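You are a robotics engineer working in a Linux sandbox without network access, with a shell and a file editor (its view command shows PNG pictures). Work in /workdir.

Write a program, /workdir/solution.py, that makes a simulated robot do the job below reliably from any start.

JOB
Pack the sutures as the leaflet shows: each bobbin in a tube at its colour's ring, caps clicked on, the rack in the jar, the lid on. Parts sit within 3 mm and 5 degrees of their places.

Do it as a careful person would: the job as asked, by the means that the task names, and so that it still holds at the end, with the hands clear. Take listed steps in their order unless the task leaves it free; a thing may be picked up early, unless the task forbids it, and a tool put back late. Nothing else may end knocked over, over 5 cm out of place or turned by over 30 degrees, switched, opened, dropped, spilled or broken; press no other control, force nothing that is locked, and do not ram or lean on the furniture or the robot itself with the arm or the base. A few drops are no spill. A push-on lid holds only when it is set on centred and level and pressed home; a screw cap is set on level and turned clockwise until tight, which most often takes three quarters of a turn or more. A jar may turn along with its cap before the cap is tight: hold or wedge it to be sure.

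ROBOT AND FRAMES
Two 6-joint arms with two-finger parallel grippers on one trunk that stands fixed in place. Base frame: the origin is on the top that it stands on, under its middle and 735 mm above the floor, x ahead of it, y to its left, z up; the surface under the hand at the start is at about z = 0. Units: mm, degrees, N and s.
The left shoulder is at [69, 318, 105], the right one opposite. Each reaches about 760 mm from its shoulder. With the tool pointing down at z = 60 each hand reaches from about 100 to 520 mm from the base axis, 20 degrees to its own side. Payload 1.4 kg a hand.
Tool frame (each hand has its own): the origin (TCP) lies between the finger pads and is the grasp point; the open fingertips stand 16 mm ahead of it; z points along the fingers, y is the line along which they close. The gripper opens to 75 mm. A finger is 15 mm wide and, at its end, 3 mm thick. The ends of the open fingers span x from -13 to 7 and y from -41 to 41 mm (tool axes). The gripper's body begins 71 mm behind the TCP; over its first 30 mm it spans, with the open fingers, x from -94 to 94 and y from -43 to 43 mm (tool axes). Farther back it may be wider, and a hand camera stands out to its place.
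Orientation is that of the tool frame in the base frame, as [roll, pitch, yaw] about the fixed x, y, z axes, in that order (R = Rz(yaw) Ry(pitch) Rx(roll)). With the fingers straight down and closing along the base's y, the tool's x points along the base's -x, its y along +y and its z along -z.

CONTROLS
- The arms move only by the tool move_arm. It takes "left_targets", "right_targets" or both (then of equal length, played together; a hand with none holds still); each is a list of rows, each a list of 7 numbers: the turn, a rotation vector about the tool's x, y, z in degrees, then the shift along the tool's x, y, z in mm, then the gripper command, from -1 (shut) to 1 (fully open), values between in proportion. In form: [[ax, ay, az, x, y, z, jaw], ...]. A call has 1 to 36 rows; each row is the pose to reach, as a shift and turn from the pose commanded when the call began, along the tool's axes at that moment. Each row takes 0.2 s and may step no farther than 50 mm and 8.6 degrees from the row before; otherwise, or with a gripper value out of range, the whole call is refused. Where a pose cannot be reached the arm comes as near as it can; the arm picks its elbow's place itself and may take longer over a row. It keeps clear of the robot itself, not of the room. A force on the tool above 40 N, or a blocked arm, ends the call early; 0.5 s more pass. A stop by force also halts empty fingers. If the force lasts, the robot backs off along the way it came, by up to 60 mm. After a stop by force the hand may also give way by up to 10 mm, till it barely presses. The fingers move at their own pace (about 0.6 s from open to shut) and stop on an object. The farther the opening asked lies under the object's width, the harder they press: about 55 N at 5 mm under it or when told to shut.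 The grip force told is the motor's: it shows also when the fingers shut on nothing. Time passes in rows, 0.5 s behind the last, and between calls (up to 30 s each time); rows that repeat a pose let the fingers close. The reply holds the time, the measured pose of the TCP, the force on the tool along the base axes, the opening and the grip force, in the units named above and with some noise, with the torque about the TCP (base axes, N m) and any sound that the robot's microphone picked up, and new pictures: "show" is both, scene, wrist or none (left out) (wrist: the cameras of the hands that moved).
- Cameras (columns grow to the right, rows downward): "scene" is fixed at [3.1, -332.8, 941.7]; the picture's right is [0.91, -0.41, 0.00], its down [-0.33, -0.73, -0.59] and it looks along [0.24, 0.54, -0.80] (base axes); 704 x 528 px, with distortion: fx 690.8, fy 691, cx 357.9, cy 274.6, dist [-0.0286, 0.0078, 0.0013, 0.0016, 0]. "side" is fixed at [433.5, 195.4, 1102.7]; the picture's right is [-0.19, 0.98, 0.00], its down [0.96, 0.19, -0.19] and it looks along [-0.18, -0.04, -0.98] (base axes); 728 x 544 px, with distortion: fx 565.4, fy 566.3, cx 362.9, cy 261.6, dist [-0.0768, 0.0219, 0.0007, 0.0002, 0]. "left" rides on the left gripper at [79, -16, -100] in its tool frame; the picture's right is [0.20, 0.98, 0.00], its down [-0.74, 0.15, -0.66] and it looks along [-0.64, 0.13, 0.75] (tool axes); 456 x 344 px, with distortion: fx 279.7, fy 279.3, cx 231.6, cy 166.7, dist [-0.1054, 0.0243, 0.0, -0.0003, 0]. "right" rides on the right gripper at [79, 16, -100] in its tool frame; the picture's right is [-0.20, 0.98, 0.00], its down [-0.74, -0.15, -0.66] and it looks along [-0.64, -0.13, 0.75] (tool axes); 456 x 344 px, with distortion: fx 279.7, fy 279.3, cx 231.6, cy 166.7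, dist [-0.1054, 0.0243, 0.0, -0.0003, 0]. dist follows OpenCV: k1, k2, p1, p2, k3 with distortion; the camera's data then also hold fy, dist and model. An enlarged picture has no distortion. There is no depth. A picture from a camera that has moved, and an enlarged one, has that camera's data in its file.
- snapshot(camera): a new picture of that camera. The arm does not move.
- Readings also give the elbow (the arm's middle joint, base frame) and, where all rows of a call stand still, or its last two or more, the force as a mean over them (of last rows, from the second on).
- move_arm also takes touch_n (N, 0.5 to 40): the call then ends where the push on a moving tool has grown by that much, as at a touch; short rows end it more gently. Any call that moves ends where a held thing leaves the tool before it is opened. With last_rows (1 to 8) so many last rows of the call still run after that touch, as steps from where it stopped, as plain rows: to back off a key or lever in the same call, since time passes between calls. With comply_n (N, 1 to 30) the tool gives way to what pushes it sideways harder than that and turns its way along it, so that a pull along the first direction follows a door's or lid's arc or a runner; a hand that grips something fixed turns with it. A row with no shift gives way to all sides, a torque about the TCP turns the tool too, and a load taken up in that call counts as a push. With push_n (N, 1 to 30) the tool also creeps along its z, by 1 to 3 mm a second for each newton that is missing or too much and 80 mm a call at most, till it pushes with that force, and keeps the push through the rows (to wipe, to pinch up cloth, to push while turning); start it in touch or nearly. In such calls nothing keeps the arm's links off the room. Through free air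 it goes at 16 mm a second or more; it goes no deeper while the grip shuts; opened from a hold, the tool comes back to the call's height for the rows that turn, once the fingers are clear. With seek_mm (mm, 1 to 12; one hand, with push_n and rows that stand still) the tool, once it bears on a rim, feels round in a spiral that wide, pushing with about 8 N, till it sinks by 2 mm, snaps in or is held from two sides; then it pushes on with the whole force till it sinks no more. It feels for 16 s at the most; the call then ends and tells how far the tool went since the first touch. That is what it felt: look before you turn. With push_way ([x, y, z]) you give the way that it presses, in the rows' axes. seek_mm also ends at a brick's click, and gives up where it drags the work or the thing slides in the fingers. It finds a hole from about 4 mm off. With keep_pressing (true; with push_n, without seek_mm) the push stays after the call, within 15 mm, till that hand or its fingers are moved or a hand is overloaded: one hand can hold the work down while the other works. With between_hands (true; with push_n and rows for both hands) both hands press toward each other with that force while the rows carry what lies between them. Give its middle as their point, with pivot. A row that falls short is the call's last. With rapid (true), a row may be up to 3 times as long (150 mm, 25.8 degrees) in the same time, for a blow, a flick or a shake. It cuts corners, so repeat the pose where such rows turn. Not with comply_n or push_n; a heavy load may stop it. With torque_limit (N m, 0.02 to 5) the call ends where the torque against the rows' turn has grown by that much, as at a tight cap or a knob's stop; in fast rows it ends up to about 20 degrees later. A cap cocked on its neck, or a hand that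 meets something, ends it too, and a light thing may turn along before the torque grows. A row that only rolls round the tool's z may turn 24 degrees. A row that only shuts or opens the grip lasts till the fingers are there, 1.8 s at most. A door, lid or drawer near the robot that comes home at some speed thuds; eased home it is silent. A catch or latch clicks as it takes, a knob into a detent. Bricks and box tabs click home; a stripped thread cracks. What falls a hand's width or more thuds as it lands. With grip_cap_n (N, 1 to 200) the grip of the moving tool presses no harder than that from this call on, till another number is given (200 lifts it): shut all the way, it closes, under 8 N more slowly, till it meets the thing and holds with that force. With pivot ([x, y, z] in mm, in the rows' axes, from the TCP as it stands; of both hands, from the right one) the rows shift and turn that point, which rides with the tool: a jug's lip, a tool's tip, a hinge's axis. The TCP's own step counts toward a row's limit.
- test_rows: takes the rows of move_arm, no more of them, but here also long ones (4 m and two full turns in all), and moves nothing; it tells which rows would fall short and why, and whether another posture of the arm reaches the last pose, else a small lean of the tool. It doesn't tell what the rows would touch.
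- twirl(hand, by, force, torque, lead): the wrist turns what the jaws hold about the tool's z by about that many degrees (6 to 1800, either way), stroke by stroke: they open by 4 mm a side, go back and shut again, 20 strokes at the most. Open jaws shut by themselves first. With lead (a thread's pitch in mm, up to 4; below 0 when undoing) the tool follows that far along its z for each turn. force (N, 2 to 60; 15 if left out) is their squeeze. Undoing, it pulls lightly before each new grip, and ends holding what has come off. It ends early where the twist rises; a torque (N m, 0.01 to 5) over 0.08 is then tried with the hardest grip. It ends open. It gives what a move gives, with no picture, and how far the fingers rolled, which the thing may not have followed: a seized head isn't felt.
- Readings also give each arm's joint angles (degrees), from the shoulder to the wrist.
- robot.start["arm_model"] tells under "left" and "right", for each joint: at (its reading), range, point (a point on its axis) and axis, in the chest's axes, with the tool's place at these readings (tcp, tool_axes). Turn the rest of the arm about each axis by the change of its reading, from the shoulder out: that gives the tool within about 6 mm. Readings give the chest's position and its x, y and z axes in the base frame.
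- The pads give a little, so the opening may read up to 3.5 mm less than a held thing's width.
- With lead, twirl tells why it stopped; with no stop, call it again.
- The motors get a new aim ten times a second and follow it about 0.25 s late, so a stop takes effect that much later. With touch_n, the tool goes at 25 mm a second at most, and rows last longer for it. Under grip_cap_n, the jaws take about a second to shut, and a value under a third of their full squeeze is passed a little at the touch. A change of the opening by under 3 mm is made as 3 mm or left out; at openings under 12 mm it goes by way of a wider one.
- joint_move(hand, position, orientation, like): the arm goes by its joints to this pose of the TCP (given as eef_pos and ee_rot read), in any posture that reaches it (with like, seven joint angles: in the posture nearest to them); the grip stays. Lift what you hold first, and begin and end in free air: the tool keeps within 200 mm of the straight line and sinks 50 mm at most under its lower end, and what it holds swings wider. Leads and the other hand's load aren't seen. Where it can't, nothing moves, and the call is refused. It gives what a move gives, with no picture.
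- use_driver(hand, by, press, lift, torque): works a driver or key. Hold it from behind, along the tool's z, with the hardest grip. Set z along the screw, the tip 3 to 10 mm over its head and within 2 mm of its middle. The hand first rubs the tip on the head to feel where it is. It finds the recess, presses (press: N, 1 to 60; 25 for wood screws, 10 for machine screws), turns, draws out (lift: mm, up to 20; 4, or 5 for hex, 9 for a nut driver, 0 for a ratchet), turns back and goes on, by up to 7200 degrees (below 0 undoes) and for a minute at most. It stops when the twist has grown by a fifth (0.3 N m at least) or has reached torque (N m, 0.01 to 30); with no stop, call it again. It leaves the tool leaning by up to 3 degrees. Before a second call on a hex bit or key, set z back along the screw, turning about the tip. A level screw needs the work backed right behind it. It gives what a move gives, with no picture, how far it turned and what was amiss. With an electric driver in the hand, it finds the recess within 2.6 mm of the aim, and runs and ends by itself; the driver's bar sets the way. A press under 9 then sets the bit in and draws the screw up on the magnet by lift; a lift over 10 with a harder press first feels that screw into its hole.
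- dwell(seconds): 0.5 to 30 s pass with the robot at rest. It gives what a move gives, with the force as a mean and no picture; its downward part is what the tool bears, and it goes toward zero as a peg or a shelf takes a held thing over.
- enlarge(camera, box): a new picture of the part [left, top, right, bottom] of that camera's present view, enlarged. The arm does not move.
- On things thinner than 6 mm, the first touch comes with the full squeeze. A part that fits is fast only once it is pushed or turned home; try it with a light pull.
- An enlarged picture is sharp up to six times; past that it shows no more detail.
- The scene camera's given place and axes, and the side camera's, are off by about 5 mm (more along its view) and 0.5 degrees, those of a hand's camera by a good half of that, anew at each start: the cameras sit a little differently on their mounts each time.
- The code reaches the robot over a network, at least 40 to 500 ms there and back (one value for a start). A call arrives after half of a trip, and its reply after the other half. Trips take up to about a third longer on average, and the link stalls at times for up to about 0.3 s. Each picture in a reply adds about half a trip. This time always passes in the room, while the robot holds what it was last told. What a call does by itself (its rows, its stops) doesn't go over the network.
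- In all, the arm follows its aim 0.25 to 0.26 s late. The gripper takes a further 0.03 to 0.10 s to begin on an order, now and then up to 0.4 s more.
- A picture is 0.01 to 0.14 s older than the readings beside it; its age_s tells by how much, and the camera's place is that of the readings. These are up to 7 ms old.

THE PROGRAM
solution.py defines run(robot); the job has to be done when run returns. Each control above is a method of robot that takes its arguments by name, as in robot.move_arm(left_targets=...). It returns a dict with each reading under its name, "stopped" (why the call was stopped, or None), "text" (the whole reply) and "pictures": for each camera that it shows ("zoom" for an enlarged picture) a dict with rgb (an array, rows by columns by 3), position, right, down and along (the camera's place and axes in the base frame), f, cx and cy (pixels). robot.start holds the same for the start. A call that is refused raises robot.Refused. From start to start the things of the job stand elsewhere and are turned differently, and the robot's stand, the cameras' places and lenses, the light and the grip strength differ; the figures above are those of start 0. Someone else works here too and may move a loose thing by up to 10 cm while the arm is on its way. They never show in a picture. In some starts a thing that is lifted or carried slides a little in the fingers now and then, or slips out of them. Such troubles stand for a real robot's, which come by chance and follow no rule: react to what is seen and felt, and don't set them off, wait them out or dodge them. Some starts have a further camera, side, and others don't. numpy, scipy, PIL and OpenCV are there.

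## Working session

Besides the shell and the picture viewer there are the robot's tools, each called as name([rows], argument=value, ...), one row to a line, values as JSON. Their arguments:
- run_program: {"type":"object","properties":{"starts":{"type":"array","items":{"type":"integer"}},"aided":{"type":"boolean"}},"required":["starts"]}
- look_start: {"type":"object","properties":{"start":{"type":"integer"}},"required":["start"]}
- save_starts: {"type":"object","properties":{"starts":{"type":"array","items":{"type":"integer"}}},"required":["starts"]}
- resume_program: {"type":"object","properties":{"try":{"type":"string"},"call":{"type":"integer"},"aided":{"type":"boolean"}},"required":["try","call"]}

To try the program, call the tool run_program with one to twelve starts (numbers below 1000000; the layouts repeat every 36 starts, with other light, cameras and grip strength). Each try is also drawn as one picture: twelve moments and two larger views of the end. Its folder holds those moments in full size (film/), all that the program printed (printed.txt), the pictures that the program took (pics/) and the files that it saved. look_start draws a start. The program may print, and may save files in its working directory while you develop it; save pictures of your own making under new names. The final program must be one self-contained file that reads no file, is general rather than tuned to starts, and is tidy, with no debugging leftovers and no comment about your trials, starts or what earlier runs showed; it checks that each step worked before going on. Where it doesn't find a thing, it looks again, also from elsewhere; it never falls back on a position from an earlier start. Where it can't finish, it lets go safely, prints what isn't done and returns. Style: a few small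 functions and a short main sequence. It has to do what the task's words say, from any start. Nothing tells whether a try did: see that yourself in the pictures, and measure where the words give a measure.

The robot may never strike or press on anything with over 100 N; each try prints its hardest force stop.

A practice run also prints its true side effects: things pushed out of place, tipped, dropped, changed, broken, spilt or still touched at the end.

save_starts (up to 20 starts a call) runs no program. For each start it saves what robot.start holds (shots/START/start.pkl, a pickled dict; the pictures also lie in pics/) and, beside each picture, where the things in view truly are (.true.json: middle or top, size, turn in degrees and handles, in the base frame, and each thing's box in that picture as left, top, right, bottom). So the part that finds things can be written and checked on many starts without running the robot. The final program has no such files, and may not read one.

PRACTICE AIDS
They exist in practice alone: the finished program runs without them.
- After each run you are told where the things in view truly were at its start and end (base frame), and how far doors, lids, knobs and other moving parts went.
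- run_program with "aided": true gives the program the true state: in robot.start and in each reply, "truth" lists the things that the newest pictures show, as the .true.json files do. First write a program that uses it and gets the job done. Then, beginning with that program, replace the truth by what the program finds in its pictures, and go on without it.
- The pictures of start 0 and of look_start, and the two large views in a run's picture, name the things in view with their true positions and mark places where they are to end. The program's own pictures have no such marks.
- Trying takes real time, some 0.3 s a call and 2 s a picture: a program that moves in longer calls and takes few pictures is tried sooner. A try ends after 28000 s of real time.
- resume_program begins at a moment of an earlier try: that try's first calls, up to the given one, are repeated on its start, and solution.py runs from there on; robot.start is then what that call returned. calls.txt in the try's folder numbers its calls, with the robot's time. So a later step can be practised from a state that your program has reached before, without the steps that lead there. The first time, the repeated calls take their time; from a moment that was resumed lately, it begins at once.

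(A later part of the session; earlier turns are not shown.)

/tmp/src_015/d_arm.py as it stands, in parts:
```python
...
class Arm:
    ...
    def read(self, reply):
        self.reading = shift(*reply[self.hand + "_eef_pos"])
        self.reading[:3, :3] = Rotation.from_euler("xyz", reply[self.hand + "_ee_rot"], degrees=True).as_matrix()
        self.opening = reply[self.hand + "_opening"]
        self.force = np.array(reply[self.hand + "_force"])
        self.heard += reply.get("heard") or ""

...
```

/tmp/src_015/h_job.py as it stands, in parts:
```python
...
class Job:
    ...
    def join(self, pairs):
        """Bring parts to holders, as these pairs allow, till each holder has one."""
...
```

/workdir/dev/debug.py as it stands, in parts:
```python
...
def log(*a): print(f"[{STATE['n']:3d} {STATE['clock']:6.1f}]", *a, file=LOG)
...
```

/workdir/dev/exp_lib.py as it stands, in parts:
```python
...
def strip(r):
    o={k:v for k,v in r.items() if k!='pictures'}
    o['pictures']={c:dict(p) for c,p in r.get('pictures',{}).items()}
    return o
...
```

```bash
cd /workdir; awk '/^\[66[2-9] /' runs/015_start0/log.txt | cut -c1-260; awk '/^\[77[3-9] /' runs/015_start14/log.txt | cut -c1-170;  awk '/^\[(70[0-9]|71[01]) /' runs/015_start14/log.txt | cut -c1-170; grep -E "COLOURS|COLOUR COSTS" runs/015_start14/log.txt | python -c "
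import sys,re
for l in sys.stdin: print(re.sub(r'(\.\d\d)\d+',r'\1',l.strip()))"
```

```text
[662 1089.5]    r  3rows last[ 8.44  2.75 16.   -0.04] pos[423.6  88.2  44.9] F[-3.6 -3.4 -1.4] open 35.7 gf 0.1  
[663 1089.5]  fit lid pic663 share 0.88 at[428.7  82.4   0.4] lean[-0.1 -0. ] moved[-0.4  0.   0.1  0.  -0.1 -0. ] TRUTH-fit[ 1.3 -1.4 -0.4] tilt 0
[664 1091.1]    r  1rows last[-0. -0.  0. -1.] pos[423.1  87.7  45.2] F[1.2 0.2 0.1] open 21.1 gf 42.4 {'grip_cap_n': 45} 
[665 1093.0] TRUTH MOVED steel lid [430.0, 81.0, 19.0] -> [427.0, 79.0, 51.0] yaw -9.0 -9.0 tilt 1
[665 1093.0]    r  6rows last[-14.37  -0.58 -29.04  -1.  ] pos[422.6  86.2  76.6] F[-0.8 -1.2 -2. ] open 21.1 gf 42.4  
[666 1093.0]  fit lid pic666 share 0.81 at[427.   80.6  31.9] lean[0.1 0.2] moved[ 0.4 -0.  -0.5  0.   0.2 -0. ] TRUTH-fit[-0.  -1.6  0.1] tilt 1
[667 1094.7] TRUTH MOVED steel lid [427.0, 79.0, 51.0] -> [428.0, 82.0, 19.0] yaw -9.0 -8.0 tilt 0
[667 1094.7]    r 20rows last[ 224.18  -87.55 -298.51   -1.  ] pos[414.2  77.5 158.9] F[ 0.2 -0.2 -1.8] open 0.0 gf 0.0  {'stopped': 'stopped in row 4 (right hand): the held thing left the tool; the commanded pose is now the measured one'}
[667 1094.7] RECOVER stopped in row 4 (right hand): the held thing left the tool; the commanded pose is now the measured one
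[668 1095.5]    r  1rows last[-0. -0. -0. -1.] pos[414.4  77.4 158.4] F[ 0.6 -0.1 -0.9] open 0.0 gf 0.1  
[669 1099.1]    r 14rows last[ 298.25   28.07 -183.82   -1.  ] pos[ 172.8 -177.8  181.8] F[-0.3  1.   1.5] open 0.0 gf 0.0  
[773 1346.3]  fit full rack pic773 share 0.57 at[301.6 -23.1 138.3] lean[-0.1 -0.1] moved[-0.  0.  0. -0. -0. -0.] TRUTH-fit[-0.5 -1.8 -0.3] tilt 0
[773 1346.3]  fit full rack pic773 share 0.57 at[301.6 -23.1 138.3] lean[-0.1 -0.1] moved[-0.  0.  0. -0. -0. -0.] TRUTH-fit[-0.5 -1.8 -0.3] tilt 0
[773 1346.3] OFF 0.73 height -0.06
[774 1349.3] TRUTH MOVED tube rack [300.0, -26.0, 198.0] -> [301.0, -25.0, 189.0] yaw -102.0 -102.0 tilt 0
[774 1349.3]    r  6rows last[ 4.39 -0.32  7.29 -1.  ] pos[298.6 -33.3 247.7] F[1.2 2.3 0.4] open 14.9 gf 36.4  
[774 1349.3] ENTER -4.48 [1.2 2.3 0.4]
[775 1356.4] TRUTH MOVED tube rack [301.0, -25.0, 189.0] -> [303.0, -23.0, 68.0] yaw -102.0 -98.0 tilt 0
[775 1356.4]    r 31rows last[ 56.94  -2.49 101.17  -1.  ] pos[298.8 -28.8 132. ] F[ 0.6  0.3 -0.4] open 14.9 gf 36.2 {'touch_n': 10} 
[775 1356.4] SINK 13 13.75 [ 0.6  0.3 -0.4]
[776 1357.7] TRUTH MOVED tube rack [303.0, -23.0, 68.0] -> [301.0, -25.0, 64.0] yaw -98.0 -98.0 tilt 0
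[776 1357.7]    r  2rows last[ 4.47 -1.98  1.73 -1.  ] pos[299.1 -32.3 128.4] F[1.3 1.6 0.2] open 14.9 gf 36.3  
[777 1357.7]  fit full rack pic777 share 0.30 at[299.6 -24.9  11.4] lean[ 0.6 -0.4] moved[ 1.5  0.  -1.7 -0.3  0.2  0.5] TRUTH-fit[ 0.8  0.3 -6.4] tilt 0
[777 1357.7]  fit full rack pic777 share 0.51 at[298.6 -28.    5.7] lean[1.4 1.7] moved[ 0.5  0.1 -0.6 -0.3  0.  -1. ] TRUTH-fit[ 1.   1.3 -0.6] tilt 0
[778 1357.7]  fit jar pic778 share 0.56 at[303.  -24.8   0.2] lean[-0.1 -0.3] moved[ 0.1  0.9 -0.3  0.3 -0.1 -0. ] TRUTH-fit[-0.9 -0.8 -0.2] tilt 0
[778 1357.7] OFF 4.77 height -4.47
[779 1360.4] TRUTH MOVED tube rack [301.0, -25.0, 64.0] -> [304.0, -26.0, 68.0] yaw -98.0 -98.0 tilt 2
[779 1360.4]    r  2rows last[-2.   -1.69 -3.52 -1.  ] pos[300.2 -34.4 131.6] F[ 1.8  1.6 -0.7] open 14.9 gf 35.6  
[700 1247.0]  fit jar pic700 share 0.76 at[ 732.3 -306.4    1.5] lean[-0.8 -0.1] moved[-0.2  3.1  1.   0.1 -0.8  0. ] TRUTH-fit[-13.3  -0.5  -1.5] tilt 0
[701 1249.0]    r  3rows last[ 4.2  -4.19 11.72 -0.53] pos[ 714.8 -258.9  148.5] F[-5.2 -0.4 -1. ] open 16.3 gf 0.1  
[702 1249.0]  fit jar pic702 share 0.75 at[ 730.4 -304.5    2. ] lean[-0.5 -0. ] moved[-0.7 -0.4  1.3  0.  -0.5  0. ] TRUTH-fit[-11.8  -2.5  -2. ] tilt 0
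[703 1251.3]    r  3rows last[12.6   1.66  7.3  -0.53] pos[ 713.4 -257.1  132.4] F[-9.3 -0.1 -2.3] open 16.3 gf 0.0  
[704 1251.3]  fit jar pic704 share 0.68 at[ 719.7 -305.1    2.1] lean[-0.5  0.1] moved[-0.9 -0.6  1.1 -0.1 -0.5 -0. ] TRUTH-fit[-1.1 -2.  -2.1] tilt 0
[705 1253.1]    r  2rows last[ 5.35  2.95 -8.75 -0.53] pos[ 702.7 -257.2  131.3] F[4.  0.  0.9] open 16.3 gf 0.0  
[706 1254.3]    r  2rows last[ 0.31  0.03 -0.28 -0.53] pos[ 702.4 -258.1  131. ] F[3.9 1.5 1.1] open 16.3 gf 0.0  
[707 1254.3]  fit jar pic707 share 0.65 at[ 714.9 -307.4    1.9] lean[-0.7  0.3] moved[ 1.7 -0.1  0.8 -0.3 -0.7  0. ] TRUTH-fit[ 4.   0.  -1.9] tilt 0
[708 1256.0]    r  2rows last[ 3.22  0.22 -4.88 -0.53] pos[ 696.1 -259.3  130.7] F[ 2.5 -0.4 -0.4] open 16.3 gf 0.1  
[709 1256.0]  fit jar pic709 share 0.59 at[ 712.  -309.1    1.3] lean[-0.9  0.2] moved[ 4.8  0.4  0.4 -0.2 -0.9 -0. ] TRUTH-fit[ 7.   1.9 -1.3] tilt 0
[710 1257.9]    r  2rows last[ 2.31 -0.83 -2.84 -0.53] pos[ 693.3 -261.9  130.3] F[6.2 0.9 1.2] open 16.3 gf 0.4  
[711 1257.9]  fit jar pic711 share 0.68 at[ 714.6 -308.5    1.7] lean[-0.6  0.3] moved[ 2.7 -0.5  1.  -0.3 -0.6  0. ] TRUTH-fit[ 4.1  1.2 -1.7] tilt 0
[711 1257.9] RECOVER the fingers do not get to the jar
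[123  434.8] COLOURS [[101.0, 111.0, 136.0], [134.0, 90.0, 90.0], [151.0, 140.0, 80.0], [76.0, 75.0, 76.0], [77.0, 121.0, 91.0], [105.0, 82.0, 62.0]]
[135  459.0] COLOURS [[104.0, 117.0, 141.0], [97.0, 131.0, 107.0], [147.0, 94.0, 95.0], [95.0, 94.0, 97.0], [171.0, 160.0, 109.0], [130.0, 113.0, 106.0]]
[135  459.0] COLOUR COSTS [[0.64, 2.21], [0.91, 0.95], [0.37, 1.87], [0.14, 1.62], [0.31, 1.76], [1.20, 1.27]]
```

```bash
cd /workdir/dev; cat > u10.py <<'E'
import numpy as np,re,glob,itertools,sys
from numpy.linalg import norm
def old(c):
    c=np.log(c);c-=c.mean(1,keepdims=True)/2;c-=c.mean(0);return c/c.std()
def make(power,light):
    def f(c):
        c=c**power;c=c-(1-light)*c.mean(1,keepdims=True);c-=c.mean(0);return c/c.std()
    return f
P=np.array(list(itertools.permutations(range(6))))
for d in sorted(glob.glob('/workdir/runs/0[1-9][5-9]_*/log.txt')+glob.glob('/workdir/runs/0[2-9][0-4]_*/log.txt')):
    cs=[np.array(eval(m)) for m in re.findall(r'COLOURS (.*)',open(d).read())]
    if len(cs)<2: continue
    out=d.split('/')[-2]
    for f in (old,make(2,0),make(2,.15),make(2,.3),make(1,0),make(1,.2)):
        C=norm(f(cs[0].copy())[:,None]-f(cs[1].copy()),axis=2)**2;t=C[np.arange(6),P].sum(1);o=np.argsort(t)
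        out+=f'  {"".join(map(str,P[o[0]]))} {t[o[0]]:.1f}/{t[o[1]]:.1f}'
    print(out)
E
python u10.py
```

```text
015_start0  513204 0.4/3.4  513204 0.1/1.9  513204 0.1/1.9  513204 0.2/2.1  513204 0.1/2.6  513204 0.1/2.7
015_start10  402153 0.8/3.6  402153 0.4/1.9  402153 0.5/2.0  402153 0.6/2.1  402153 0.2/2.6  402153 0.3/2.7
015_start14  024315 3.0/3.2  024315 0.3/3.0  024315 0.4/3.1  024315 0.7/3.3  024315 0.8/3.0  024315 1.0/3.0
015_start26  513204 0.8/3.7  513204 0.3/1.9  513204 0.3/1.9  513204 0.4/1.9  513204 0.2/2.8  513204 0.2/2.8
015_start27  513204 0.5/3.1  513204 0.1/2.0  513204 0.2/2.0  513204 0.2/2.1  513204 0.0/2.8  513204 0.1/2.8
015_start3  513204 0.6/3.6  513204 0.2/1.9  513204 0.3/1.9  513204 0.3/2.0  513204 0.1/2.5  513204 0.2/2.5
015_start8  240531 0.6/3.9  240531 0.0/1.6  240531 0.0/1.6  240531 0.1/1.7  240531 0.1/2.3  240531 0.1/2.4
015_start9  351042 0.8/4.0  351042 0.9/2.2  351042 0.9/2.2  351042 1.0/2.3  351042 0.5/2.7  351042 0.6/2.8
```

```bash
cd /workdir && ls -la src dev | head -80 && wc -l src/*.py && cat src/a_base.py src/b_shapes.py
```

```text
dev:
total 59456
drwxr-xr-x 2 agent agent     4096 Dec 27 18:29 .
drwxr-xr-x 9 agent agent     4096 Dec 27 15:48 ..
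-rw-r--r-- 1 agent agent     5416 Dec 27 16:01 c_vision_old.txt
-rw-r--r-- 1 agent agent     2788 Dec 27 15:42 d1.py
-rw-r--r-- 1 agent agent     1084 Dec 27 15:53 d2.py
-rw-r--r-- 1 agent agent     1144 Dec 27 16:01 d3.py
-rw-r--r-- 1 agent agent     4361 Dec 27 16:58 debug.py
-rw-r--r-- 1 agent agent     2401 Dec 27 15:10 exp_lib.py
-rw-r--r-- 1 agent agent     1478 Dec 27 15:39 f1.py
-rw-r--r-- 1 agent agent     2083 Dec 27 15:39 f2.py
-rw-r--r-- 1 agent agent     2849 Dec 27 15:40 f3.py
-rw-r--r-- 1 agent agent     3209 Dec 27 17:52 fake.py
-rw-r--r-- 1 agent agent     4704 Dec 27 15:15 fitlib.py
-rw-r--r-- 1 agent agent     1465 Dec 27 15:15 g1.py
-rw-r--r-- 1 agent agent 59450791 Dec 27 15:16 g2.pkl
-rw-r--r-- 1 agent agent     1356 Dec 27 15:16 g2.py
-rw-r--r-- 1 agent agent     1328 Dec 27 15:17 g3.py
-rw-r--r-- 1 agent agent     2103 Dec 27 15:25 g4.py
-rw-r--r-- 1 agent agent     2826 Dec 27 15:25 g5.py
-rw-r--r-- 1 agent agent  1151337 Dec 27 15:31 g6.pkl
-rw-r--r-- 1 agent agent     1256 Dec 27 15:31 g6.py
-rw-r--r-- 1 agent agent     3409 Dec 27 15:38 g7.py
-rw-r--r-- 1 agent agent      327 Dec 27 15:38 g8.py
-rw-r--r-- 1 agent agent      941 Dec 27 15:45 g9.py
-rw-r--r-- 1 agent agent     3801 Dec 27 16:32 h1.py
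-rw-r--r-- 1 agent agent      828 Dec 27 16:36 h2.py
-rw-r--r-- 1 agent agent     1587 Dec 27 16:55 h3.py
-rw-r--r-- 1 agent agent     1427 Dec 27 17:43 h4.py
-rw-r--r-- 1 agent agent     2106 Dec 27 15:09 kin.py
-rw-r--r-- 1 agent agent      872 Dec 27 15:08 kin0.py
-rw-r--r-- 1 agent agent     1204 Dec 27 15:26 kin_part.py
-rw-r--r-- 1 agent agent      258 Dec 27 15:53 lib.py
-rw-r--r-- 1 agent agent      854 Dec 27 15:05 mont.py
-rw-r--r-- 1 agent agent     2066 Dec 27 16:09 p1.py
-rw-r--r-- 1 agent agent      791 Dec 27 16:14 p2.py
-rw-r--r-- 1 agent agent     1671 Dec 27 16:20 p3.py
-rw-r--r-- 1 agent agent     1541 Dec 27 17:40 p4.py
-rw-r--r-- 1 agent agent      777 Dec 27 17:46 p5.py
-rw-r--r-- 1 agent agent      680 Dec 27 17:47 p6.py
-rw-r--r-- 1 agent agent      356 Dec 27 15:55 s1.py
-rw-r--r-- 1 agent agent      528 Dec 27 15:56 s2.py
-rw-r--r-- 1 agent agent     1376 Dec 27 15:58 s3.py
-rw-r--r-- 1 agent agent      643 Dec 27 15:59 s4.py
-rw-r--r-- 1 agent agent      961 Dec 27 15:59 s5.py
-rw-r--r-- 1 agent agent      270 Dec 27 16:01 s6.py
-rw-r--r-- 1 agent agent     1538 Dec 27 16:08 s7.py
-rwxr-xr-x 1 agent agent      516 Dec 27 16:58 sum.sh
-rw-r--r-- 1 agent agent      934 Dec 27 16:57 t1.py
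-rw-r--r-- 1 agent agent      641 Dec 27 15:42 tr.py
-rw-r--r-- 1 agent agent      624 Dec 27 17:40 u1.py
-rw-r--r-- 1 agent agent      865 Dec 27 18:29 u10.py
-rw-r--r-- 1 agent agent      968 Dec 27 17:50 u2.py
-rw-r--r-- 1 agent agent      953 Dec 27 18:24 u3.py
-rw-r--r-- 1 agent agent      594 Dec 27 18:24 u4.py
-rw-r--r-- 1 agent agent     1215 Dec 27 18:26 u5.py
-rw-r--r-- 1 agent agent      251 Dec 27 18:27 u6.py
-rw-r--r-- 1 agent agent      369 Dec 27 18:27 u7.py
-rw-r--r-- 1 agent agent     1145 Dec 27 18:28 u8.py
-rw-r--r-- 1 agent agent     1182 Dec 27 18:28 u9.py
-rw-r--r-- 1 agent agent     1374 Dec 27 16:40 v1.py
-rw-r--r-- 1 agent agent      333 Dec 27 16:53 v2.py
-rw-r--r-- 1 agent agent     1092 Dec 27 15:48 x1.py
-rw-r--r-- 1 agent agent      409 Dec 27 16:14 x2.py
-rw-r--r-- 1 agent agent     5116 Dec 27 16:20 x3.py
-rw-r--r-- 1 agent agent     1827 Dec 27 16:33 x4.py

src:
total 84
drwxr-xr-x 2 agent agent  4096 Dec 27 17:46 .
drwxr-xr-x 9 agent agent  4096 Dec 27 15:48 ..
-rw-r--r-- 1 agent agent  5511 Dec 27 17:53 a_base.py
-rw-r--r-- 1 agent agent  8438 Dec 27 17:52 b_shapes.py
-rw-r--r-- 1 agent agent  6906 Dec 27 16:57 c_vision.py
-rw-r--r-- 1 agent agent  7286 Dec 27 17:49 d_arm.py
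-rw-r--r-- 1 agent agent  1654 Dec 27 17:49 e_plan.py
-rw-r--r-- 1 agent agent  9678 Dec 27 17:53 f_find.py
-rw-r--r-- 1 agent agent 13535 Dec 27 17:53 g_handle.py
-rw-r--r-- 1 agent agent  6758 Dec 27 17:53 h_job.py
  150 src/a_base.py
  187 src/b_shapes.py
  133 src/c_vision.py
  150 src/d_arm.py
   34 src/e_plan.py
  207 src/f_find.py
  304 src/g_handle.py
  169 src/h_job.py
 1334 total
"""Packs the sutures: tubes into the rack, bobbins by ring colour, caps on, rack into the jar, lid on.

Lengths are in mm and angles in degrees. Poses are 4 x 4 matrices; points of the table plane and of
pictures are complex numbers.
"""
from contextlib import suppress
from dataclasses import dataclass, replace
from itertools import chain, product
from operator import attrgetter, itemgetter

import cv2
import numpy as np
from numpy.linalg import inv, norm
from scipy.ndimage import maximum_filter
from scipy.optimize import least_squares, linear_sum_assignment
from scipy.spatial import Delaunay
from scipy.spatial.transform import Rotation


class Trouble(Exception):
    """A step has not worked."""


class NoView(Trouble):
    """A hand's camera cannot be brought to see a spot."""


class Missing(Trouble):
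    """A thing is not where it was last seen."""

    def __init__(self, thing):
        super().__init__("the %s is not where it was" % thing.shape.name)
        self.thing = thing


# ---------------------------------------------------------------- geometry

def shift(x=0.0, y=0.0, z=0.0):
    pose = np.tile(np.eye(4), np.broadcast(x, y, z).shape + (1, 1))
    pose[..., 0, 3], pose[..., 1, 3], pose[..., 2, 3] = x, y, z
    return pose


def spin(axis, angle):
    i, j = (axis + 1) % 3, (axis + 2) % 3
    pose = np.tile(np.eye(4), np.shape(angle) + (1, 1))
    pose[..., i, i] = pose[..., j, j] = np.cos(np.radians(angle))
    pose[..., j, i] = np.sin(np.radians(angle))
    pose[..., i, j] = -pose[..., j, i]
    return pose


def to_pose(motion):
    """The pose of a shift and a rotation vector."""
    pose = shift(*motion[:3])
    pose[:3, :3] = cv2.Rodrigues(np.radians(motion[3:]))[0]
    return pose


def to_motion(pose):
    return np.concatenate([pose[..., :3, 3], Rotation.from_matrix(pose[..., :3, :3]).as_rotvec(degrees=True)], -1)


def displaced(pose, motion):
    """The pose shifted, and turned about its own origin, in the outer frame's axes."""
    origin = shift(*pose[:3, 3])
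    return origin @ to_pose(motion) @ inv(origin) @ pose


def transform(pose, points):
    return points @ np.swapaxes(pose[..., :3, :3], -1, -2) + pose[..., None, :3, 3]


def polar(angle):
    return np.exp(1j * np.radians(angle))


def flat(pose):
    return pose[..., 0, 3] + 1j * pose[..., 1, 3]


def space(spots, z):
    return np.stack(np.broadcast_arrays(np.real(spots), np.imag(spots), z), -1)


def standing(spot, z=0.0, yaw=0.0):
    return shift(np.real(spot), np.imag(spot), z) @ spin(2, yaw)


def heading(pose):
    return np.angle(pose[..., 0, 0] + 1j * pose[..., 1, 0], deg=True)


def leaning(azimuth, tilt):
    """A hand whose fingers point down and lean toward the azimuth, with its camera behind them."""
    return spin(2, azimuth) @ spin(1, 180 - np.asarray(tilt))


# ---------------------------------------------------------------- the arm's links

LINKS = ((2, (20, 0, 0)), (1, (0, 0, 264)), (1, (-60, 0, 245)), (1, (0, 0, 74)), (0, (0, 0, 0)), (2, (44, 0, 166.3)))
LOWEST = np.array([-140, -85, 24, -88, -88, -118])
HIGHEST = np.array([140, 115, 170, 88, 88, 118])
HOME = np.array([0, 25, 80, 75, 0, 0])


def forward(joints):
    pose = np.eye(4)
    for (axis, link), angle in zip(LINKS, np.moveaxis(joints, -1, 0)):
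        pose = pose @ spin(axis, angle) @ shift(*link)
    return pose


def inverse(pose, stretch=516):
    """The joint angles for a tool pose, which is drawn in level where it lies beyond the arm's stretch."""
    wrist = pose[..., :3, 3] - pose[..., :3, :3] @ LINKS[5][1]
    swing = np.degrees(np.arctan2(wrist[..., 1], wrist[..., 0]))
    hand = spin(2, -swing) @ pose
    pitch = np.arctan2(-hand[..., 0, 2], -hand[..., 2, 2]) + np.pi
    line = wrist[..., 2] + 1j * (np.hypot(wrist[..., 0], wrist[..., 1]) - 20) - 74 * np.exp(1j * pitch)
    line = line.real + 1j * np.minimum(line.imag, np.sqrt(np.maximum(stretch ** 2 - line.real ** 2, 0)))
    upper, fore = 264, 245 - 60j
    bend = np.arccos(np.clip((abs(line) ** 2 - upper ** 2 - abs(fore) ** 2) / (2 * upper * abs(fore)), -1, 1))
    shoulder = np.angle(line / (upper + abs(fore) * np.exp(1j * bend)))
    elbow = bend - np.angle(fore)
    return np.degrees(np.stack([np.radians(swing), shoulder, elbow, pitch - shoulder - elbow,
                                np.arcsin(np.clip(-hand[..., 1, 2], -1, 1)),
                                np.arctan2(hand[..., 1, 0], hand[..., 1, 1])], -1))


def hand_spheres(opening):
    """Spheres (x, y, z, radius) in the tool frame that outline the fingers, the hand and its camera."""
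    z = np.r_[16:-56:-4.0]
    back = np.interp(-z, [-16, 40, 53], [-5, -55, -88])
    thickness = np.interp(-z, [-16, 10, 50], [3, 7, 27])
    fingers = [np.c_[x + 0 * z, side * (opening / 2 + out) + 0 * z, z, 0 * z]
               for x in np.linspace(7, back, 5) for side in (1, -1) for out in (0, thickness)]
    body = [(x, y, -82, 22) for x in (0, -38, -75) for y in (-30, 30)] + [(-44, 0, z, 42) for z in (-120, -170)]
    return np.vstack(fingers + body + [(20, 0, -115, 16), (50, 0, -112, 20), (82, 8, -104, 24), (82, -8, -104, 24)])


def clearance(points, radii, posts):
    """How far groups of spheres stay from upright cylinders (spot, radius, top)."""
    spots, heights = points[..., 0] + 1j * points[..., 1], points[..., 2]
    least = np.full(spots.shape, 1e3)
    for spot, radius, top in posts:
        least = np.minimum(least, np.maximum(abs(spots - spot) - radius.real, heights - top.real))
    return (least - radii).min(-1)


# ---------------------------------------------------------------- the things

WHOLE, NEAR, FAR = (-180, 180), (-80, 80), (100, 260)
HOLES = 31.5 * polar(60 * np.arange(6))
ROW = 40 * (np.arange(6) - 2.5) + 0j
GRID = 52 * np.add.outer([-1, 0, 1], [-0.5j, 0.5j]).ravel()


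@dataclass(frozen=True, eq=False)
class Shape:
    """A thing's form, described from the middle of its foot."""
    name: str
    posts: tuple            # upright cylinders (spot, radius, top) that hold all of it
    rings: tuple = ()       # circular edges: (spot, radius, height, arc as seen from the camera)
    walls: tuple = ()       # round walls: (radius, from height, to height)
    width: float = 0.0      # between the fingers
    grip: float = 0.0       # height at which it is pinched
    lines: tuple = ()       # straight edges: (from, to, number of points)
    hidden: float = 0.0     # height up to which a holder hides it
    hides: float = -np.inf  # height up to which it hides what it holds
    aside: tuple = (0, 0, 0)    # of the pinch from its axis, along the tool's axes

    @property
    def top(self):
        return max([top for _, _, top in self.posts] + [z for _, _, z, _ in self.rings])

    @property
    def span(self):
        return max(abs(spot) + radius for spot, radius, _ in self.posts)

    def outline(self, eye):
        """Points on the edges that an eye at this place sees, and the edges' directions."""
        view = complex(eye[0], eye[1])
        points, directions = [], []
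        for spot, radius, z, (first, last) in self.rings:
            count = int(np.clip(radius * 4, 24, 90) * (last - first) / 360)
            around = polar(np.angle(view - spot, deg=True) + np.linspace(first, last, count))
            points.append(space(spot + radius * around, z))
            directions.append(space(1j * around, 0))
        for radius, low, high in self.walls:
            z = np.linspace(low, high, int(np.clip((high - low) / 1.5, 4, 30)))
            z = z[z > self.hidden]
            for side in (1, -1):
                angle = np.angle(view) + side * np.arccos(min(1, radius / abs(view)))
                points.append(space(radius * np.exp(1j * angle), z))
                directions.append(space(0 * z, 1))
        for first, last, count in self.lines:
            points.append(np.linspace(first, last, count))
            directions.append(np.tile(np.subtract(last, first) / norm(np.subtract(last, first)), (count, 1)))
        points, directions = np.vstack(points), np.vstack(directions)
        return points[points[:, 2] >= self.hidden], directions[points[:, 2] >= self.hidden]


def rings_at(spots, rings):
    return tuple((spot, *ring[1:]) for spot in spots for ring in rings)


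def block(name, top, bore):
    return Shape(name, tuple((spot, 31, top) for spot in ROW), rings_at(ROW, [(0, bore, top, WHOLE)]), hides=top,
                 lines=[((-118, side, top), (118, side, top), 60) for side in (-22.5, 22.5)]
                 + [((end, -20, top), (end, 20, top), 12) for end in (-120, 120)])


TUBE = Shape("tube", ((0, 8.5, 72),),
             ((0, 8.6, 72, WHOLE), (0, 6.7, 72, WHOLE), (0, 8.4, 1, NEAR), (0, 6.6, 3.5, WHOLE)),
             ((8.4, 3, 70), (6.6, 6, 66)), 17, 61)
BOBBIN = Shape("bobbin", ((0, 6, 60),), ((0, 4.6, 60, WHOLE), (0, 6, 58.5, WHOLE), (0, 6, 1.2, NEAR)),
               ((6, 2, 7), (5.67, 11, 48), (6, 52, 57)), 12, 50)
CAP = Shape("cap", ((0, 11.2, 16),), ((0, 10.3, 16, WHOLE), (0, 11.25, 14.85, WHOLE), (0, 11.2, 0, NEAR)),
            ((11.2, 1, 12),), 22.4, 11.5)
RING = Shape("ring", (), ((0, 14.55, 40, WHOLE), (0, 10.4, 40, WHOLE)), hides=40)
KNOB = ((0, 6, 118, WHOLE), (0, 8, 115.9, WHOLE), (0, 8, 100, NEAR))
RACK = Shape("rack", ((0, 47, 40), (0, 8, 118)), rings_at(HOLES, RING.rings) + KNOB + ((0, 47, 40, WHOLE),),
             ((8, 102, 115), (3.95, 45, 90)), 16, 109)
FULL_RACK = replace(RACK, name="full rack", walls=((8, 102, 115), (3.95, 80, 96)),
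                    rings=rings_at(HOLES, [(0, 10.3, 82, WHOLE), (0, 14.55, 40, NEAR)]) + 2 * KNOB + ((0, 47, 40, NEAR),))
LID = Shape("lid", ((0, 55, 11), (0, 11, 38)), ((0, 55, 11, WHOLE), (0, 8, 38, WHOLE)), ((11, 23, 34),), 22, 28)
JAR = Shape("jar", tuple((54 * polar(angle), 4, 134) for angle in range(0, 360, 8)),
            ((0, 53, 134, WHOLE), (0, 50.3, 134, WHOLE), (0, 50, 5, WHOLE)),
            ((52.9, 10, 125), (50, 10, 125)), 3.5, 127, aside=(-5, 51, 8))
TUBE_BLOCK, BOBBIN_BLOCK = block("block of tubes", 28, 9.6), block("block of bobbins", 26, 7.1)
TRAY = Shape("tray of caps", tuple((1.15 * spot, 42, 4) for spot in GRID))
SPOT = Shape("spot", ())
FINGERS = Shape("open fingers", (), hidden=-np.inf, lines=[
    (np.multiply(first, [1, side, 1]), np.multiply(last, [1, side, 1]), count) for side in (1, -1)
    for first, last, count in (((6.2, 40.67, 13), (6.2, 43.7, -4), 12), ((6.35, 44.45, -10), (6.3, 49.25, -22), 10),
                               ((-8, 37.2, 11.5), (-28.3, 38, -11), 14), ((6.9, 38.5, 14.4), (6.9, 39.7, 14.4), 3))])

# The share of its outline that shows a thing to be where it is looked for.
LEAST_SHARES = {TUBE: 0.3, BOBBIN: 0.35, CAP: 0.42, RACK: 0.34, FULL_RACK: 0.34, LID: 0.45, JAR: 0.28,
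                TUBE_BLOCK: 0.45, BOBBIN_BLOCK: 0.38}


@dataclass(frozen=True)
class Sign:
    """How a thing is known from afar: by a mark in each of its slots."""
    mark: Shape
    z: float
    slots: np.ndarray
    period: float           # of its symmetry
    least: float            # match that shows it to be there


MIDDLE = np.zeros(1)
SIGNS = {
    RACK: Sign(RING, 0, HOLES, 60, 0.5),
    BOBBIN_BLOCK: Sign(replace(BOBBIN, rings=((0, 6, 58.5, FAR), (0, 7, 21, NEAR)), hidden=20), 5, ROW, 180, 0.6),
    TRAY: Sign(CAP, 4, GRID, 180, 0.45),
    FULL_RACK: Sign(replace(CAP, rings=CAP.rings[1:2], walls=()), 66, HOLES, 60, 0.45),
    CAP: Sign(CAP, 2, MIDDLE, 1, 0.55),
    LID: Sign(LID, 0, MIDDLE, 1, 0.5),
    TUBE_BLOCK: Sign(replace(TUBE, rings=((0, 8.5, 72, WHOLE), (0, 9.6, 23, WHOLE)), walls=((8.4, 35, 70),)), 5, ROW, 180, 0.45),
    JAR: Sign(JAR, 0, MIDDLE, 1, 0.35),
}


class Thing:
    """A shape at a place. It moves with what it is on: the table, another thing or a hand."""

    def __init__(self, shape, on, local):
        self.shape, self.on, self.local = shape, on, local
        self.level = local[2, 3]        # the height at which it is known to stand
        self.colour = self.home = None

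    @property
    def pose(self):
        return self.on.pose @ self.local

    @pose.setter
    def pose(self, pose):
        self.local = inv(self.on.pose) @ pose

    @property
    def holders(self):
        """What it is on, and what that is on, down to the table or the hand."""
        return [self.on] + self.on.holders if isinstance(self.on, Thing) else []

    @property
    def root(self):
        """The loose thing that it is a part of."""
        return self.on.root if self.holders and self.on.shape not in (TRAY, JAR) else self

    @property
    def showing(self):
        """Its shape without what its holders hide."""
        sunk = [holder.shape.hides - (inv(holder.pose) @ self.pose)[2, 3] for holder in self.holders]
        return replace(self.shape, hidden=max([0, *sunk]))

    def at(self, z):
        return (self.pose @ shift(z=z))[:3, 3]

    def distance(self, spots):
        return abs(flat(self.pose) - spots)

    def leave_for(self, arm):
        self.home = Thing(SPOT, self.on, self.local)
        self.home.level = self.level
        self.local, self.on = inv(arm.pose) @ self.pose, arm

    def go_home(self):
        self.on, self.local, self.level = self.home.on, self.home.local, self.home.level


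class Table:
    """All that is known to stand on the table."""
    pose = np.eye(4)

    def __init__(self):
        self.things = []

    def add(self, shape, on, local):
        self.things.append(Thing(shape, on, local))
        return self.things[-1]

    def all(self, *shapes):
        return [thing for thing in self.things if thing.shape in shapes]

    def posts(self, without=None):
        posts = [(0, 1e4, 0), (0, 60, 900)]     # the table top and the robot's trunk
        for thing in self.things:
            if without not in (thing, *thing.holders):
                pose = thing.pose
                posts += [(flat(pose @ standing(spot)), radius, pose[2, 3] + top)
                          for spot, radius, top in thing.shape.posts]
        return np.array(posts)
```

```bash
cd /workdir && cat src/c_vision.py src/d_arm.py
```

```text
# ---------------------------------------------------------------- seeing

def camera_pose(shot):
    pose = shift(*shot["position"])
    pose[:3, :3] = Rotation.from_matrix(np.array([shot["right"], shot["down"], shot["along"]]).T).as_matrix()
    return pose


def sample(image, at, border=cv2.BORDER_REPLICATE):
    return cv2.remap(image, np.float32(at.real), np.float32(at.imag), cv2.INTER_LINEAR, borderMode=border)


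class Picture:
    """An enlarged picture, which has no distortion, and the pose of its camera."""

    def __init__(self, shot, camera):
        self.shot, self.camera = shot, camera
        self.image = cv2.GaussianBlur(np.sqrt(128 * shot["rgb"].astype(np.float32)), (0, 0), 0.7)
        self.grain = max(0.3, 1.3 * np.median(norm(self.image[2::8, ::4] - self.image[:-2:8, ::4], axis=2)))
        tensor = ((cv2.Sobel(self.image, -1, 1, 0) + 1j * cv2.Sobel(self.image, -1, 0, 1)) ** 2).sum(2) / 64
        self.normals = np.dstack([tensor.real, tensor.imag]) / (abs(tensor) + self.grain ** 2)[..., None]

    def project(self, points):
        x, y, z = np.moveaxis((points - self.camera[:3, 3]) @ self.camera[:3, :3], -1, 0)
        return (x + 1j * y) / np.maximum(z, 1) * self.shot["f"] + complex(self.shot["cx"], self.shot["cy"])

    def shows(self, at, margin=2):
        height, width = self.image.shape[:2]
        return (at.real > margin) & (at.imag > margin) & (at.real < width - margin) & (at.imag < height - margin)

    def pixel(self, pose):
        """The width of a pixel at this pose."""
        return norm((pose - self.camera)[:3, 3]) / self.shot["f"]

    def trace(self, shape, pose):
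        """The shape's outline, where it lies in the picture, and its normals there."""
        points, directions = shape.outline((inv(pose) @ self.camera)[:3, 3])
        at, beside = (self.project(transform(pose, points + step * directions)) for step in (0, 0.1))
        return points, at, 1j * np.exp(1j * np.angle(beside - at))

    def match(self, shape, pose, shifts):
        """How well the outline runs along edges (up to 1), for each shift in the pose's own axes."""
        points, _, normal = self.trace(shape, pose)
        seen = sample(self.normals, self.project(transform(pose, points + shifts[:, None])), cv2.BORDER_CONSTANT)
        return (seen[..., 0] @ (normal ** 2).real + seen[..., 1] @ (normal ** 2).imag) / len(points)

    def edges(self, at, normal, reach):
        """Offsets along each normal, and for each how surely an edge lies there (0 to 1)."""
        offsets = np.arange(-reach - 1.5, reach + 1.6, 0.5)
        level = sum(sample(self.image, at[:, None] + normal[:, None] * (offsets + 1j * aside)) for aside in range(-2, 3))
        slope = norm(level[:, 4:] - level[:, :-4], axis=2) / 5
        middle = slope[:, 1:-1]
        peaks = (middle >= slope[:, :-2]) & (middle > slope[:, 2:]) & self.shows(at)[:, None]
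        return offsets[3:-3], peaks * middle ** 4 / (middle ** 4 + (2.5 * self.grain) ** 4)

    def colour(self, points):
        return np.median(sample(self.image, self.project(points)[None])[0], axis=0)

    def fit(self, shape, start, spread, pivot=np.eye(4), widths=(3, 2, 1.5, 1, 1)):
        """Move a pose till the shape's outline lies on edges. Returns it with the share of outline found.

        The spread tells how far it may be off along, and turned about, the axes of a pivot that rides on it.
        """
        def moved(motion):
            return start @ pivot @ to_pose(motion) @ inv(pivot)

        motion, prior = np.zeros(6), np.diag(1 / np.square(spread))
        for width in widths:
            points, at, normal = self.trace(shape, moved(motion))
            nearby = np.array([moved(motion + step) for step in 0.01 * np.eye(6)])
            slopes = ((self.project(transform(nearby, points)) - at) / normal).real.T / 0.01
            offsets, sureness = self.edges(at, normal, round(3 * width))
            step = np.zeros(6)
            for _ in range(5):
                share = sureness * np.exp(-0.5 * ((offsets - (slopes @ step)[:, None]) / width) ** 2)
                total = share.sum(1) + 1e-9
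                weighted = slopes.T * total / (total + 0.3) / (2 * width) ** 2
                step = np.linalg.solve(weighted @ slopes + prior, weighted @ (share @ offsets / total) - prior @ motion)
            motion += step
        return moved(motion), share.max(1).sum() / max(self.shows(at).sum(), 0.3 * len(at))

    def locate(self, shape, guess, reach, spread):
        """Fit a shape that stands up to reach beside the guess."""
        step = max(1.5 * self.pixel(guess), reach / 50)
        shifts = space(square(0, reach, step).ravel(), 0)
        return self.fit(shape, guess @ shift(*shifts[self.match(shape, guess, shifts).argmax()]), spread)


def square(middle, half, step):
    line = step * np.arange(-(half // step), half // step + 1)
    return middle + line + 1j * line[:, None]


def score_map(pictures, shape, z, grid, size=40):
    """The best match that any picture gives for the shape standing at each spot of the grid."""
    score = np.zeros(grid.shape, np.float32)
    for row, column in product(range(0, len(grid), size), repeat=2):
        patch = np.s_[row:row + size, column:column + size]
        middle, spots = grid[patch].mean(), grid[patch]
        for picture in pictures:
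            if picture.shows(picture.project(space(spots[::13, ::13], z + shape.top / 2))).any():
                found = picture.match(shape, standing(middle, z), space(spots.ravel() - middle, 0))
                score[patch] = np.maximum(score[patch], found.reshape(spots.shape))
    return score


def pattern_map(score, step, slots, period):
    """For each spot, the best mean score over a turned pattern of slots, and that turn."""
    span = max(abs(slots).max(), 1)
    pad, size = int(span / step) + 2, len(score)
    padded = np.pad(maximum_filter(score, 2), pad)
    best, yaws = np.zeros_like(score), np.zeros_like(score)
    for yaw in np.arange(0, period, 57 * step / span):
        corners = np.round(slots * polar(yaw) / step + 0.5 + 0.5j) + pad * (1 + 1j)
        mean = sum(padded[int(at.imag):, int(at.real):][:size, :size] for at in corners) / len(slots)
        yaws[mean > best] = yaw
        best = np.maximum(best, mean)
    return best, yaws


def sightings(pictures, shape, grid, taken=()):
    """The likeliest places of a thing, best first, as (match, pose); taken cylinders are left out."""
    sign, step = SIGNS[shape], abs(grid[0, 1] - grid[0, 0])
    score = score_map(pictures, sign.mark, sign.z, grid)
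    for spot, radius, _ in taken:
        score[abs(grid - spot) < radius.real] = 0
    score, yaws = pattern_map(score, step, sign.slots, sign.period)
    for _ in range(4):
        best = score.argmax()
        yield score.flat[best], standing(grid.flat[best], 0, yaws.flat[best])
        score[abs(grid - grid.flat[best]) < 60] = 0


# ---------------------------------------------------------------- moving

OPEN = 75.0
FREE_FORCE = 5.0        # what the joints' friction may show as a force in free air
SAFE_HEIGHT = 155.0     # over everything on the table
ERROR_SPREAD = np.array([0.7, 0.5, 0.5, 3, 2, 2.5] + [2, 2, 1, 0.15, 0.4, 0.01] + [0.7, 0.4, 0.7, 0.35, 0.35, 0.35])


def enlarge(robot, camera, target=None, half=0.0, pose=None):
    """An undistorted picture of the whole view, or of what lies within half of a target."""
    lens = robot.start["pictures"][camera]
    size = np.array(lens["rgb"].shape[1::-1])
    box = np.r_[0, 0, size]
    if target is not None:
        local = inv(pose) @ np.r_[target, 1]
        ray = local[:2] / max(local[2], 1)
        middle = lens["f"] * ray * (1 + lens["dist"][0] * min(1, ray @ ray)) + [lens["cx"], lens["cy"]]
        extent = size * np.clip(lens["f"] * half / max(local[2], 1) / size[1], 1 / 12, 1 / 2)
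        middle = np.clip(middle, extent, size - extent)
        box = np.r_[middle - extent, middle + extent]
    return robot.enlarge(camera=camera, box=[float(edge) for edge in box])["pictures"]["zoom"]


class Arm:
    """One arm, commanded in true poses: a model of its joint and camera errors corrects the readings."""

    def __init__(self, robot, hand):
        self.robot, self.hand = robot, hand
        self.side = 1 if hand == "left" else -1
        self.base = shift(60, 300 * self.side, 105)
        self.jaw, self.load, self.heard = OPEN, None, ""
        self.read(robot.start)
        self.aim = self.reading
        self.told_mount = inv(self.reading) @ camera_pose(robot.start["pictures"][hand])
        self.finger_mount = self.told_mount
        self.assume(np.zeros(len(ERROR_SPREAD)))

    def assume(self, errors):
        """Take these joint offsets, this error of the base (as seen at home) and this of the camera."""
        self.offsets = errors[:6]
        told, true = (shift(*forward(HOME + offsets)[:3, 3]) for offsets in (0, self.offsets))
        self.frame = self.base @ told @ to_pose(errors[6:12] + [0, 0, 0, 0, -0.7, 0]) @ inv(true)
        self.mount = to_pose(errors[12:]) @ self.finger_mount

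    def read(self, reply):
        self.reading = shift(*reply[self.hand + "_eef_pos"])
        self.reading[:3, :3] = Rotation.from_euler("xyz", reply[self.hand + "_ee_rot"], degrees=True).as_matrix()
        self.opening = reply[self.hand + "_opening"]
        self.force = np.array(reply[self.hand + "_force"])
        self.heard += reply.get("heard") or ""

    def true(self, reading):
        return self.frame @ forward(inverse(inv(self.base) @ reading) + self.offsets)

    @property
    def pose(self):
        return self.true(self.reading)

    @property
    def ceiling(self):
        """The height of the tool at which it and its load pass over everything."""
        return SAFE_HEIGHT + 11 + (self.load.shape.grip if self.load else 5)

    @property
    def tilt(self):
        """The hand's tilt at which its load stands upright."""
        return np.degrees(np.arctan2(-self.load.local[0, 2], -self.load.local[2, 2]))

    def joints(self, poses, stretch=516):
        return inverse(inv(self.frame) @ poses, stretch) - self.offsets

    def leeway(self, poses):
        """How far the joints stay from their limits."""
        joints = self.joints(poses)
        return np.minimum(joints - LOWEST, HIGHEST - joints).min(-1)

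    def elbow_room(self, poses):
        """How far the camera, the hand and the fingertips stay from the arm's own foot and upper arm."""
        spheres = np.array([(79, -20 * self.side, -123, 23), (-15, 25, -59, 46), (-15, -25, -59, 46), (0, 0, 0, 15)])
        swing, shoulder = np.moveaxis(self.joints(poses), -1, 0)[:2]
        gaps = []
        for link, low, high, radius in ((self.frame, -105, 26, 45),
                                        (self.frame @ spin(2, swing) @ shift(20) @ spin(1, shoulder), 0, 264, 42)):
            points = transform(inv(link) @ poses, spheres[:, :3])
            gaps.append(norm(points - space(0, np.clip(points[..., 2], low, high)), axis=-1) - radius - spheres[:, 3])
        return np.minimum(*gaps).min(-1)

    def look(self, target=None, half=0.0):
        shot = enlarge(self.robot, self.hand, target, half, self.pose @ self.mount)
        self.reading = camera_pose(shot) @ inv(self.told_mount)
        return Picture(shot, self.pose @ self.mount)

    def line(self, start, end, count=30):
        motion = to_motion(inv(start) @ end)
        poses = np.array([start @ to_pose(share * motion) for share in np.linspace(0, 1, count)])
        return np.clip(self.joints(poses, 513.7), LOWEST + 1, HIGHEST - 1)

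    def play(self, legs, step, **options):
        """Follow legs of joint angles, resting after each."""
        poses = []
        for leg in legs:
            leg = self.base @ forward(leg)
            motions = to_motion(inv(leg[:-1]) @ leg[1:])
            effort = np.r_[0, np.cumsum(np.maximum(norm(motions[:, :3], axis=1) / step, norm(motions[:, 3:], axis=1) / 7))]
            for mark in np.linspace(0, effort[-1], int(effort[-1]) + 2)[1:]:
                i, share = divmod(min(np.interp(mark, effort, np.arange(len(leg))), len(motions) - 1e-6), 1)
                poses.append(leg[int(i)] @ to_pose(share * motions[int(i)]))
            poses.append(poses[-1])
        for first in range(0, len(poses), 36):
            self.follow(np.array(poses[first:first + 36]), **options)

    def follow(self, poses, **options):
        """Send one call of rows, and keep track of the pose that the motors aim at."""
        motions = to_motion(inv(self.aim) @ poses)
        rows = [[*motion[3:], *motion[:3], 2 * self.jaw / OPEN - 1] for motion in motions.tolist()]
        reply = self.robot.move_arm(**{self.hand + "_targets": rows}, **options)
        self.read(reply)
        if reply["stopped"]:
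            self.aim = self.reading
            raise Trouble(reply["stopped"])
        lag = to_motion(inv(poses[-1]) @ self.reading)
        trust = 0 if norm(self.force) > FREE_FORCE else 1 if norm(lag[:3]) > 3 else 0.3
        self.aim = poses[-1] @ to_pose(trust * lag)

    def glide(self, goal, step=12, **options):
        self.play([self.line(self.true(self.aim), goal)], step, **options)

    def settle(self, goal, tolerance=1.2):
        """Go straight to a pose, and again while the joints' friction leaves it short."""
        for _ in range(3):
            self.glide(goal)
            if norm((self.pose - goal)[:3, 3]) < tolerance or norm(self.force) > FREE_FORCE:
                break

    def travel(self, goal):
        """Go up, over and down."""
        up, down = (self.line(end, shift(z=max(0, self.ceiling - end[2, 3])) @ end) for end in (self.true(self.aim), goal))
        self.play([up, np.linspace(up[-1], down[-1], 40), down[::-1]], 30 if self.load else 40)

    def set_jaw(self, opening, **options):
        self.jaw = opening
        self.follow(self.aim[None], **options)

    def park(self):
        """Fold the arm up where it points, then swing it outward."""
        folded = [np.array([swing, -25, 110, 80, 0, 0]) for swing in (self.joints(self.pose)[0], 60 * self.side)]
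        for joints in folded:
            self.travel(self.frame @ forward(joints + self.offsets))
```

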